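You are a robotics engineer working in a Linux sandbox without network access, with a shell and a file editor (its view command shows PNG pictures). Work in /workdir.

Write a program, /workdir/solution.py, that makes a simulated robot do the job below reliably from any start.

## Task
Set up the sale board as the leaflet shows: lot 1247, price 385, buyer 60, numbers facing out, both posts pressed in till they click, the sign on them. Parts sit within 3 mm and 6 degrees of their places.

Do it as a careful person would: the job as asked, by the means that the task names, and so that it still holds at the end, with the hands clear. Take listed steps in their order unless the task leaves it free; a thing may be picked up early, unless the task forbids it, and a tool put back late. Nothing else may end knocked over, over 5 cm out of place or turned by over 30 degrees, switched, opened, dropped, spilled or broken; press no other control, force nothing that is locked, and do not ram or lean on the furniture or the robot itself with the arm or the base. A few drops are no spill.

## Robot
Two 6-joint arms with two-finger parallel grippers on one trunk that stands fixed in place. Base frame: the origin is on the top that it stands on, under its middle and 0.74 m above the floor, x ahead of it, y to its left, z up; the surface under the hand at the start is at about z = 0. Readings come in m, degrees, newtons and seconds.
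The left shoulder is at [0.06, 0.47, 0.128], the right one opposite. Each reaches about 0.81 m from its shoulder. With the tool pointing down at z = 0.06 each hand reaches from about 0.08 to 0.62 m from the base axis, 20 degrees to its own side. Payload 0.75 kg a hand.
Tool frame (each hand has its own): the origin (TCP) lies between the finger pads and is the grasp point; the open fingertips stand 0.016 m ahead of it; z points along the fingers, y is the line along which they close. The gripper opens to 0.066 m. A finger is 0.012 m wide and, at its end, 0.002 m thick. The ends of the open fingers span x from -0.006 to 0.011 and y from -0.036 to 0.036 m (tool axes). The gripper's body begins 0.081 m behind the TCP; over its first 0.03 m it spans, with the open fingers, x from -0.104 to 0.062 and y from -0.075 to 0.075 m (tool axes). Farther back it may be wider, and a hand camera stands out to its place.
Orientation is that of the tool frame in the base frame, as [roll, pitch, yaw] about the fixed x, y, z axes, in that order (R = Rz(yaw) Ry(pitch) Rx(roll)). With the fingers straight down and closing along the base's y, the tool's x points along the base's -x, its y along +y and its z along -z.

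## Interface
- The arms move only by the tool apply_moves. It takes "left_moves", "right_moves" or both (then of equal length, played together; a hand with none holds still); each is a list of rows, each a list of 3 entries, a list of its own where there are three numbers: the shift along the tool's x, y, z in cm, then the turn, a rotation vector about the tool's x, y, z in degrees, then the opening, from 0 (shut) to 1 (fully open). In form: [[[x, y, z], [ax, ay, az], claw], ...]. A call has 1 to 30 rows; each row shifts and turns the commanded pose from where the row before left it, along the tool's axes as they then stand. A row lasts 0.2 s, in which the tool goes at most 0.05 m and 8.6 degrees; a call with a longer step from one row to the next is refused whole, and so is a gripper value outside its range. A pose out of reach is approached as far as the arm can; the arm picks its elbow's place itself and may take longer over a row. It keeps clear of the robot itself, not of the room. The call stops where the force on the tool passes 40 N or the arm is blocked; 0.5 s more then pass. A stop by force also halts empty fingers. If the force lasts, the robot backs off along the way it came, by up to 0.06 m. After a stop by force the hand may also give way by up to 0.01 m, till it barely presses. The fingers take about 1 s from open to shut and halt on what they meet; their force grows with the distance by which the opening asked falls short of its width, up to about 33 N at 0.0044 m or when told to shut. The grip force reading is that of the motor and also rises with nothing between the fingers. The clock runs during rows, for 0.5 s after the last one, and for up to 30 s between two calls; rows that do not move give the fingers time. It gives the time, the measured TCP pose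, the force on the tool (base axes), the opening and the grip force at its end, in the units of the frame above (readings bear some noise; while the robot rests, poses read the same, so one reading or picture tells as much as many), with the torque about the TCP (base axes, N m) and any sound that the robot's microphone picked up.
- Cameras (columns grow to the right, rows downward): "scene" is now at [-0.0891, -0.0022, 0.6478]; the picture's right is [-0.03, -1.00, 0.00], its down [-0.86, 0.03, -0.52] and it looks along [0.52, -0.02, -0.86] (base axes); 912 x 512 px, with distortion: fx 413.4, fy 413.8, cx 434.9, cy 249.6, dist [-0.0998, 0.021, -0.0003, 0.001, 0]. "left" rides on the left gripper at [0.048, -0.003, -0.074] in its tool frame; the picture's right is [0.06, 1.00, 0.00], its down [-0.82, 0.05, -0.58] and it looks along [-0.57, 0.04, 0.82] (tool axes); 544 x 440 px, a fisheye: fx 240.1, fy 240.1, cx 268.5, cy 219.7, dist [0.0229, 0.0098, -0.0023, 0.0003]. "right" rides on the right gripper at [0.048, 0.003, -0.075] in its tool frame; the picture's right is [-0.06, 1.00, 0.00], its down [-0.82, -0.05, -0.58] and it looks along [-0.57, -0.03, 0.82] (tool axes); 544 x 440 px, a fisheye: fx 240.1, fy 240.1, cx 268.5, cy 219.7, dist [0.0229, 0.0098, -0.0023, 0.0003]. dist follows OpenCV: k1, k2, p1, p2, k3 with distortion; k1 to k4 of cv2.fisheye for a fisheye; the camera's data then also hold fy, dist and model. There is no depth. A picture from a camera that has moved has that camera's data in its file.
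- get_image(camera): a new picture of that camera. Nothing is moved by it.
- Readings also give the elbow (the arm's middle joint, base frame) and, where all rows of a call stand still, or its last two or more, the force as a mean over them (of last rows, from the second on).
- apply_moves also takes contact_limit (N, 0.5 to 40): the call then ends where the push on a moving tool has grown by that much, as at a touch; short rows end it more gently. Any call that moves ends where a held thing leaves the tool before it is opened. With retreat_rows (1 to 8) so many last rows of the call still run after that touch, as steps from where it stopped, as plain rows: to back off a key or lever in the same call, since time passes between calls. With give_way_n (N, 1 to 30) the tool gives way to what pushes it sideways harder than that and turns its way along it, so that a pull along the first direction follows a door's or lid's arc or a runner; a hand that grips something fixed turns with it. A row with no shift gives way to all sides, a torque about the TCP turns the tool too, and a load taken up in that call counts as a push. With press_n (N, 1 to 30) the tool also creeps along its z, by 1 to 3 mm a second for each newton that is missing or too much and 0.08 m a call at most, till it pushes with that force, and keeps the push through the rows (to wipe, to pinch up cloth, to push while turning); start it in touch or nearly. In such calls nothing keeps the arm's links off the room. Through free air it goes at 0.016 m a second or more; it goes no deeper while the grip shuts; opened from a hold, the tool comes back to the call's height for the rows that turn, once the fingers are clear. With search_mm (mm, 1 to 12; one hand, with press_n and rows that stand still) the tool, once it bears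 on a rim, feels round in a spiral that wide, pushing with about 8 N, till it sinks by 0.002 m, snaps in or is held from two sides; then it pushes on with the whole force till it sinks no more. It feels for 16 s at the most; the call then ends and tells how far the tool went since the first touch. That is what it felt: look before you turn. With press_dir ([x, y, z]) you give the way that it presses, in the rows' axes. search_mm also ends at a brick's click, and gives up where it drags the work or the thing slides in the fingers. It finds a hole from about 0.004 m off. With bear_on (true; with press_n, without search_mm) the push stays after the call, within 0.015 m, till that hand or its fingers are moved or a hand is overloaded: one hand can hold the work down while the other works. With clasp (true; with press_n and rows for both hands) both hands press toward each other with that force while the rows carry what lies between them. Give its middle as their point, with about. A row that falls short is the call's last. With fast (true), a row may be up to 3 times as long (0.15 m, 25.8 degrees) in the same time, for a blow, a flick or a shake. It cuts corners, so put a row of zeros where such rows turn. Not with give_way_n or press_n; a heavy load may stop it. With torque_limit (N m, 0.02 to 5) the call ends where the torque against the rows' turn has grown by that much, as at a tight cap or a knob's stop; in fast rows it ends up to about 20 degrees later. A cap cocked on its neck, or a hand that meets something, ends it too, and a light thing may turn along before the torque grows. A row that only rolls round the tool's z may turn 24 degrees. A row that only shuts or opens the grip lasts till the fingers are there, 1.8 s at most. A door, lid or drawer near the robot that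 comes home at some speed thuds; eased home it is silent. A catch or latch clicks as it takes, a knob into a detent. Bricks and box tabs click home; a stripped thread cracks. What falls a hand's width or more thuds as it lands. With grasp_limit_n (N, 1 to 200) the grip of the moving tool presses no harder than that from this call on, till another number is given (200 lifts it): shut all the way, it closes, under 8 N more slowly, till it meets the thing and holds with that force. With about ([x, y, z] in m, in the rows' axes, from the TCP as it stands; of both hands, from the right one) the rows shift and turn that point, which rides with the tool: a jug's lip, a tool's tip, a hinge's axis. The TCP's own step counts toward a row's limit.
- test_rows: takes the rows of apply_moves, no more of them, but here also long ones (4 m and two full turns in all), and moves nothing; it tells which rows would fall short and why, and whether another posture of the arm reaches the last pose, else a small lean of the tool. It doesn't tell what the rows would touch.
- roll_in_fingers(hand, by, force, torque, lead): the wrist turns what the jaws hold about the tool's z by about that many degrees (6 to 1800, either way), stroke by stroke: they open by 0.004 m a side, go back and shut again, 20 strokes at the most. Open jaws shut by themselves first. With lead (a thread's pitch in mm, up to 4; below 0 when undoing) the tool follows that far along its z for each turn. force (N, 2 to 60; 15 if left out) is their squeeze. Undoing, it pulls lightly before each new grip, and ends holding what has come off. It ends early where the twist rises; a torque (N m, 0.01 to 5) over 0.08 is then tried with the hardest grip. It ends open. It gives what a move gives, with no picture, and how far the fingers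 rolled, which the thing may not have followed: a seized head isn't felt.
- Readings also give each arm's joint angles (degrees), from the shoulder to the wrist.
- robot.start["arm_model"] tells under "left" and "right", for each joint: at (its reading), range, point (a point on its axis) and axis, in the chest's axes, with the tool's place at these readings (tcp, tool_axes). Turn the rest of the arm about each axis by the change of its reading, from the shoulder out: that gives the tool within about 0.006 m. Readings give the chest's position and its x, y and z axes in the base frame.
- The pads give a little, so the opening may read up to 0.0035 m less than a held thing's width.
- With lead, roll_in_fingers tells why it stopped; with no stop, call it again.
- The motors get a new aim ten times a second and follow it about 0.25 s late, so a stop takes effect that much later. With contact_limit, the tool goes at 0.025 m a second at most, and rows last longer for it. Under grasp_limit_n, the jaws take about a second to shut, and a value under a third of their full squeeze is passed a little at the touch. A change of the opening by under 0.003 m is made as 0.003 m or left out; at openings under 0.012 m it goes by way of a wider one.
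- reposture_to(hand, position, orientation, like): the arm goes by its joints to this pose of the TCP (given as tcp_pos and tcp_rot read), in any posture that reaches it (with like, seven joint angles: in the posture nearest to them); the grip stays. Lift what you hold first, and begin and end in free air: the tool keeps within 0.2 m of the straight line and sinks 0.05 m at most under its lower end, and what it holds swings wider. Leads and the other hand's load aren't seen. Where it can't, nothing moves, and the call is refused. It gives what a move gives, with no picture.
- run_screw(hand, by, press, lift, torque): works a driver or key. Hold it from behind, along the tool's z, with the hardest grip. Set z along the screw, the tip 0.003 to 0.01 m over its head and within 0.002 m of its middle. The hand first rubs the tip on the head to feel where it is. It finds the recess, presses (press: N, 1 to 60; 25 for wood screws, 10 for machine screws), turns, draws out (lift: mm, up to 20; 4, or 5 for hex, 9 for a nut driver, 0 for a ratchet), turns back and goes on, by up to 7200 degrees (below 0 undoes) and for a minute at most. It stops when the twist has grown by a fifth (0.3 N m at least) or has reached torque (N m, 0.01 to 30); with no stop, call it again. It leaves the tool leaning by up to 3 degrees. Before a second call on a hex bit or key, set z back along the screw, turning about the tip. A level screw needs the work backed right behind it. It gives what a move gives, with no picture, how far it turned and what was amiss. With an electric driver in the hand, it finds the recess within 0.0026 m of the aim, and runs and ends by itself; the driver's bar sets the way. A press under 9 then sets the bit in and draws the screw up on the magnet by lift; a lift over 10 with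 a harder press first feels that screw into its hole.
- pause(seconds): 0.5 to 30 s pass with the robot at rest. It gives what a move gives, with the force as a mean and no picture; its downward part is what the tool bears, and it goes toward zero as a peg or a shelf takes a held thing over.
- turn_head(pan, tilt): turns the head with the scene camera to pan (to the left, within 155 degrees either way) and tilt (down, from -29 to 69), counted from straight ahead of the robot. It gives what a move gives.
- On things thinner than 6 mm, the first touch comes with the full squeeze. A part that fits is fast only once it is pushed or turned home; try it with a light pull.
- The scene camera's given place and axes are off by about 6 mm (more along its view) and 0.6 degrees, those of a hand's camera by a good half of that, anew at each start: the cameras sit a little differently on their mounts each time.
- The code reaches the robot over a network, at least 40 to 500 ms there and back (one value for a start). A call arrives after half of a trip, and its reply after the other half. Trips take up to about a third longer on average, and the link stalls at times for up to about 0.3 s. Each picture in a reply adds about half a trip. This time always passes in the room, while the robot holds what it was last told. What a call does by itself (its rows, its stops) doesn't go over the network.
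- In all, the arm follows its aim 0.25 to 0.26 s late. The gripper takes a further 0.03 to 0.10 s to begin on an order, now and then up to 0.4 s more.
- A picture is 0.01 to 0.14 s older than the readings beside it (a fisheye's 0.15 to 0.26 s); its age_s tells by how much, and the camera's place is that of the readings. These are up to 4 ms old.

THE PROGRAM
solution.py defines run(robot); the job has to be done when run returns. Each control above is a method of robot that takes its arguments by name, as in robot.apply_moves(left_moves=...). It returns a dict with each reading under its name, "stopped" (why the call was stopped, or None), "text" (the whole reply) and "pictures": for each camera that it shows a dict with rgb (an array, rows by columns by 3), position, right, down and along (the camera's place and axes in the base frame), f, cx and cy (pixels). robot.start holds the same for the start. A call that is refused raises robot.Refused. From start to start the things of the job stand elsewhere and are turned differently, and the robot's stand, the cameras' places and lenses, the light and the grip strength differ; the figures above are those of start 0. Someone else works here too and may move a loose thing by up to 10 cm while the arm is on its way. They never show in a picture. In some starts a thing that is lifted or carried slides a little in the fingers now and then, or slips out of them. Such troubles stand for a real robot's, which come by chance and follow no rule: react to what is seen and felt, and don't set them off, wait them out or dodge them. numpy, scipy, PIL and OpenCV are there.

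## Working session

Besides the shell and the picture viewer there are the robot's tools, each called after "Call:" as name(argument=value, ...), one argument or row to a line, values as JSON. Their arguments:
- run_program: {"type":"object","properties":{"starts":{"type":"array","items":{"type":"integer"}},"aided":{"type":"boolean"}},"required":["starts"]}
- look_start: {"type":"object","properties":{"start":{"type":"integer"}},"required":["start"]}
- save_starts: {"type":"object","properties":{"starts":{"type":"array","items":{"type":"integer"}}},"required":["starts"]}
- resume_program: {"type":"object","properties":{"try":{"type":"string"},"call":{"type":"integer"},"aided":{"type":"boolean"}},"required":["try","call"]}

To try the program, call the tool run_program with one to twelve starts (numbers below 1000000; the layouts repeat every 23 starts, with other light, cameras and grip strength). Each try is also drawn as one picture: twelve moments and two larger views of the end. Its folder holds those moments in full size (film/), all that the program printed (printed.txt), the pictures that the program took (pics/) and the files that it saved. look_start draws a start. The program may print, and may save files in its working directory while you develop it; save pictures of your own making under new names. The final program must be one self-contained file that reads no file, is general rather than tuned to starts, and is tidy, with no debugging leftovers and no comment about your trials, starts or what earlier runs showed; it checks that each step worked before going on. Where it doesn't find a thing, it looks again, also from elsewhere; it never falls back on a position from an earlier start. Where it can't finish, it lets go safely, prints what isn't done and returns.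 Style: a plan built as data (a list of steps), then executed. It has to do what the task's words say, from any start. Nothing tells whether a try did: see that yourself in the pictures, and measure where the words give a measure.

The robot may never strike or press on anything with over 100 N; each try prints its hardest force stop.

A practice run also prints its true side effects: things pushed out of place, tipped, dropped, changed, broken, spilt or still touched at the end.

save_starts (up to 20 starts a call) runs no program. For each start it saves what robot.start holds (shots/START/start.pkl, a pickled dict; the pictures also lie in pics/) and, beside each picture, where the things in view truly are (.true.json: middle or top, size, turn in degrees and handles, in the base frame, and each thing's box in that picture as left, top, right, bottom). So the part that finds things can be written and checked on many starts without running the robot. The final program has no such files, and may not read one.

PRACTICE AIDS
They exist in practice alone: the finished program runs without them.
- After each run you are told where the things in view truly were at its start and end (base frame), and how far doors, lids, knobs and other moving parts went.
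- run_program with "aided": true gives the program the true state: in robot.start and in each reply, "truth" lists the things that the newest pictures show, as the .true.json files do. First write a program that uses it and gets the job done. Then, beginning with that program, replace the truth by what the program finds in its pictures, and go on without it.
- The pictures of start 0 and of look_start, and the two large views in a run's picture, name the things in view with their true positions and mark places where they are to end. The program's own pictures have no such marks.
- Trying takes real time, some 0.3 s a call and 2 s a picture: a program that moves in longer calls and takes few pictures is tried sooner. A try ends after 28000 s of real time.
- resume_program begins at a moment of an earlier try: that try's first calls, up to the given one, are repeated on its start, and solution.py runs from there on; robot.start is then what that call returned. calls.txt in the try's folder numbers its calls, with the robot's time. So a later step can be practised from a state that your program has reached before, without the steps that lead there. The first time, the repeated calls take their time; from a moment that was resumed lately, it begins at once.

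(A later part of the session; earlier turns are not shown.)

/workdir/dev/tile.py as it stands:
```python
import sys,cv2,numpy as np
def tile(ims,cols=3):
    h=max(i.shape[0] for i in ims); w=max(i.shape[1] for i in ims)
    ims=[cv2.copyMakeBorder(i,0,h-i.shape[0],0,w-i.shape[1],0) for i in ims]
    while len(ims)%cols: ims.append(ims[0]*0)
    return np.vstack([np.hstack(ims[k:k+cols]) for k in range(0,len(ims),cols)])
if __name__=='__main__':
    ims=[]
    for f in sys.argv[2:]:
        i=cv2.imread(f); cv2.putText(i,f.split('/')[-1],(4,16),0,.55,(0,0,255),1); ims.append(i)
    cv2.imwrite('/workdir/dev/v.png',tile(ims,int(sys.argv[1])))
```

View /workdir/runs/038_start1012/film.png

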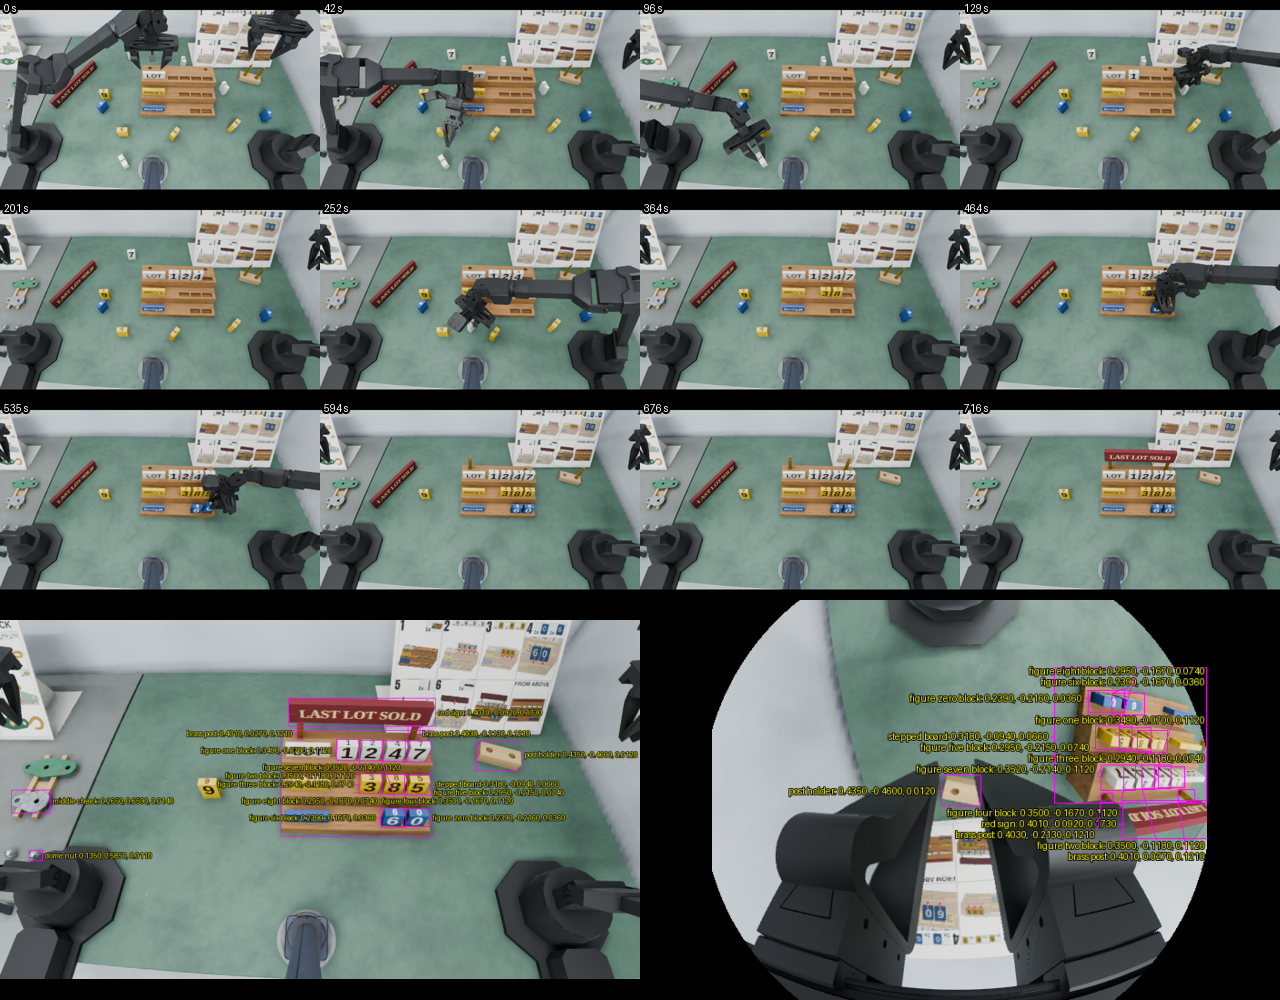

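```bash
cd /workdir && sed -n 1645,1672p solution.py; sed -n 1845,1880p solution.py; a=runs/038_start1012/pics; b=runs/038_start1018/pics; python dev/tile.py 4 $a/023_left.png $a/027_left.png $a/032_left.png $a/044_left.png $b/300_right.png $b/303_right.png $b/305_right.png $b/318_right.png && cp dev/v.png dev/v1.png; c=runs/038_start1023/pics; python dev/tile.py 4 $c/234_right.png $c/239_right.png $c/243_right.png $c/248_right.png $c/255_right.png $c/264_right.png $c/272_right.png $c/278_right.png && cp dev/v.png dev/v2.png
```

```text
                break
            self.look_from_near(spots, UP, .3, .22)
            toward = spots - self.view.eye[:3, 3]
            clear = Solids(belief.bodies()).cast(self.view.eye[:3, 3], unit(toward))[0] > norm(toward)
            spots = spots[~(clear & self.view.holds(self.view.project(spots), 40) & (norm(toward) < .45))]

    def inspect(self, blocks):
        """Looks closely at blocks, most of all at the faces that have been read least well."""
        keys = [(block, k, n) for block in blocks for k, n in np.ndindex(len(TURNOVERS), len(PRINTS))]
        faces = np.array([self.belief.where(block) @ TURNOVERS[k] @ PRINTS[n][0] for block, k, n in keys])
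        needs = np.array([RANDOM.uniform(4, 8) / (8 + block.prints.get((k, n), (0, 0))[0]) for block, k, n in keys])
        self.look_from_near(faces[:, :3, 3], faces[:, :3, 2] * needs[:, None], .1)

    def expect(self, hand, places):
        """Looks with a hand's camera and makes sure that things show, each near the place it was planned for."""
        seen = self.look(hand)
        seen += [thing.parent for thing in seen if thing.snug]
        self.check_place(self.belief.board, None)
        for thing, planned in places.items():
            if thing not in seen and not (thing.snug and thing.parent in seen):
                if thing.found and thing.parent not in HANDS:
                    self.belief.lose(thing)
                raise Trouble(f'the {thing.name} does not show where it should')
            self.check_place(thing, planned)

    def check_place(self, thing, planned):
        change = self.belief.where(thing) - planned if thing.known and planned is not None else np.zeros((4, 4))
        if not thing.known or norm(apply(change, np.vstack(thing.shape.corners))).max() > .018:
        self.lift(hand)
        lifted = belief.where(thing)
        self.look(hand)
        slid = (lifted - belief.where(thing))[2, 3]
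        if slid > 24 * MM and giver not in HANDS:
            self.arms.line(hand, shift(z=min(slid - LIFT[2, 3], 0)) @ belief.where(hand), free=False)
            belief.hand_over(thing, giver)
            self.let_go(hand, grip.width)
            raise Trouble(f'the {thing.name} has stayed behind')
        if slid > 8 * MM:
            self.lift(hand)

    def enter(self, thing, tool, depth, places):
        """Starts a held thing into a seat; tool gives the hand's pose for a height over the seat's floor.
        It touches lightly first, or a miss would turn the thing in the fingers; the later tries cast about."""
        belief, arms, hand = self.belief, self.arms, thing.parent
        for misses in range(ENTRY_TRIES):
            aside = pose(RANDOM.normal(0, MM * (misses > 2), 3) * (1, 1, 0))
            if misses:
                arms.line(hand, aside @ tool(depth + 6 * MM), free=False)
                self.expect(hand, places)
            if thing.kind == 'sign':
                belief.loosen(thing, spread(3, 0, 0, 0, 0, 0), belief.where(thing))
                self.look('scene')
            self.home_in(hand, lambda: aside @ tool(depth + 6 * MM), places, 1.4 * MM)
            for reach, stride, least in TOUCHES:
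                arms.line(hand, aside @ tool(depth - reach), stride, free=False)
                *astray, sunk = (aside @ tool(depth) - belief.where(hand))[:3, 3]
                if norm(astray) > ASTRAY or sunk < least:
                    break
                if sunk > ENTERED:
                    return
        self.mishaps += 1
        raise Trouble(f'the {thing.name} does not find its seat')

    def put(self, thing, parent, seat, depth):
```

View /workdir/dev/v1.png

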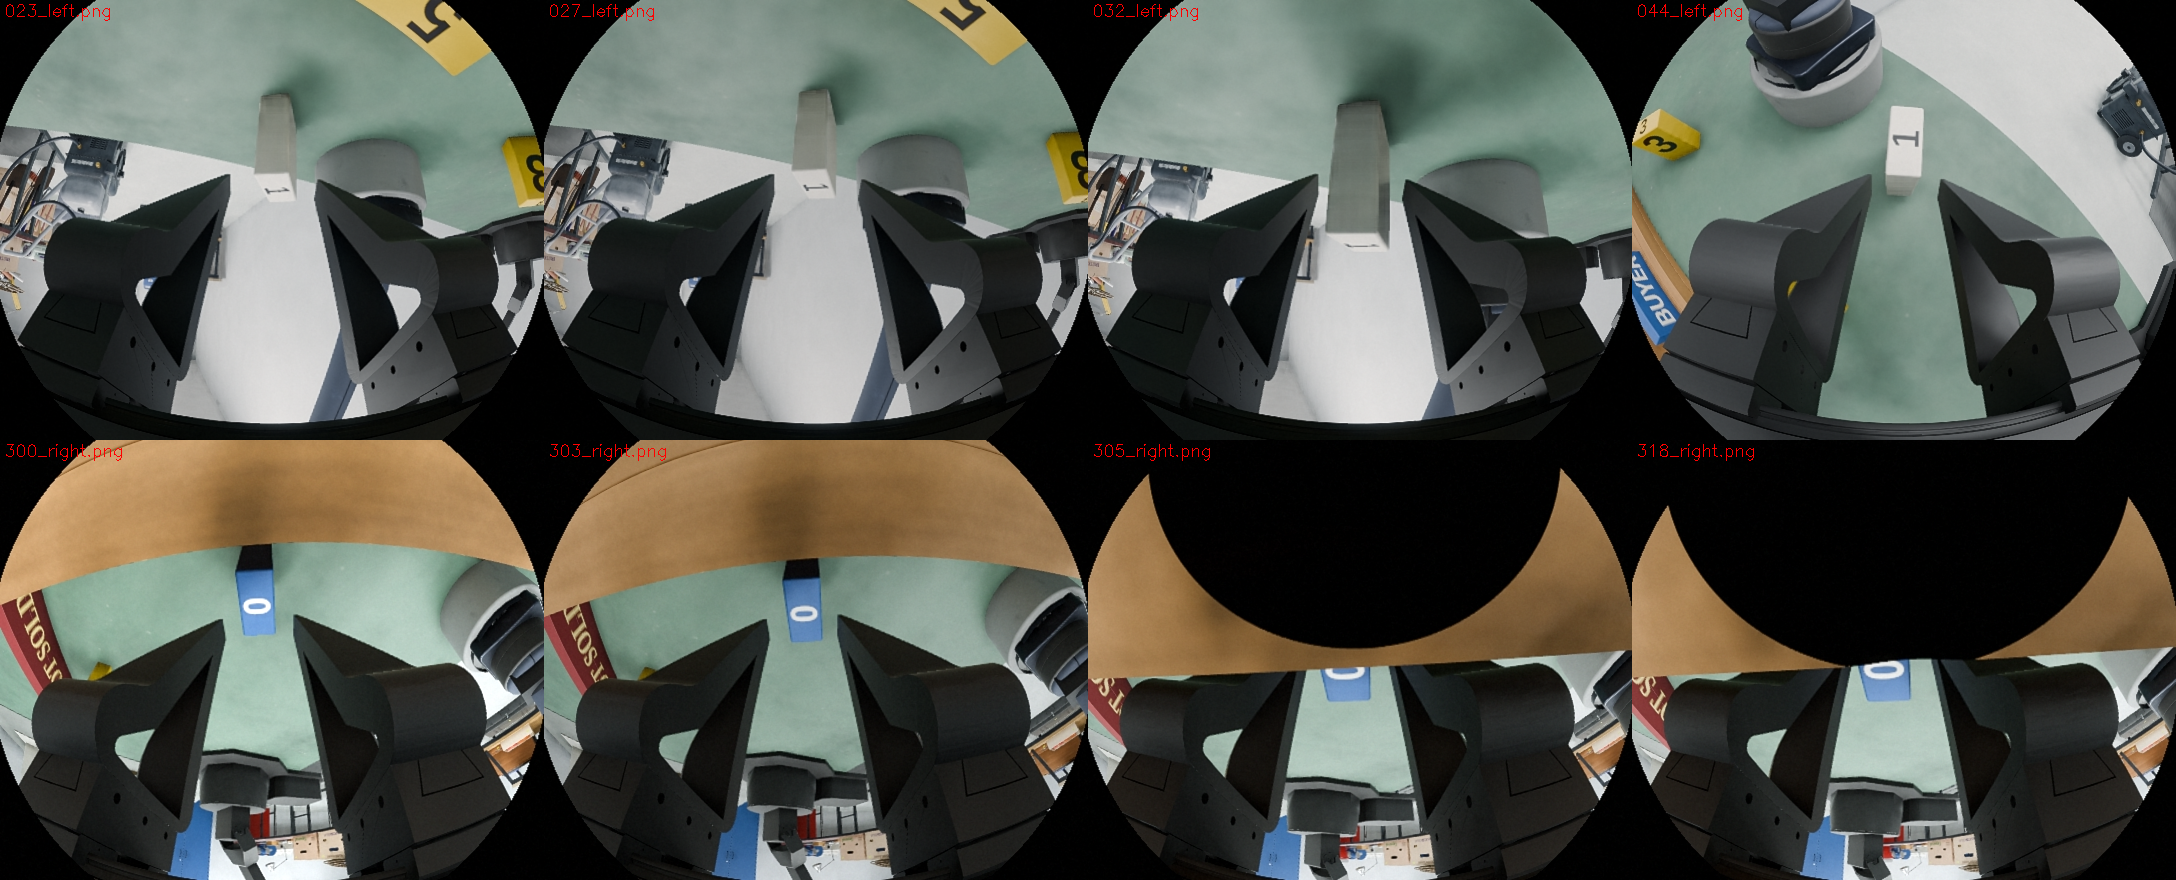

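View /workdir/dev/v2.png

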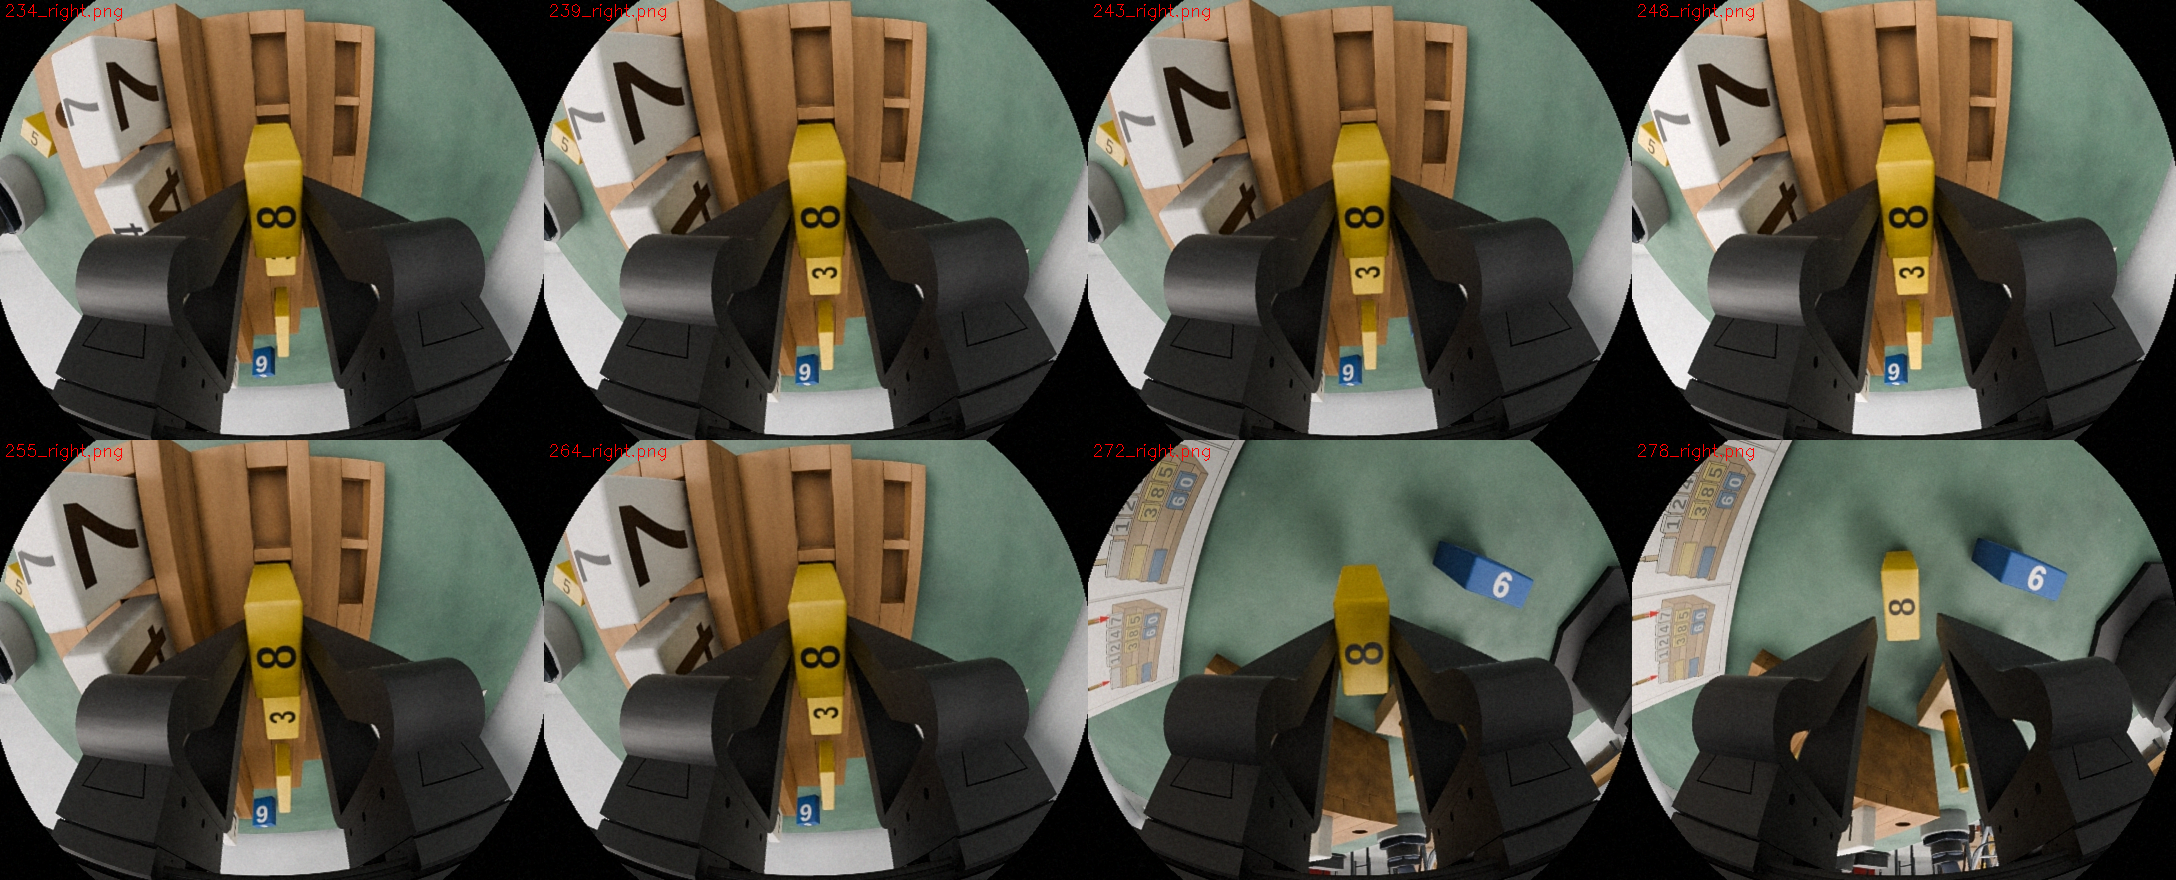

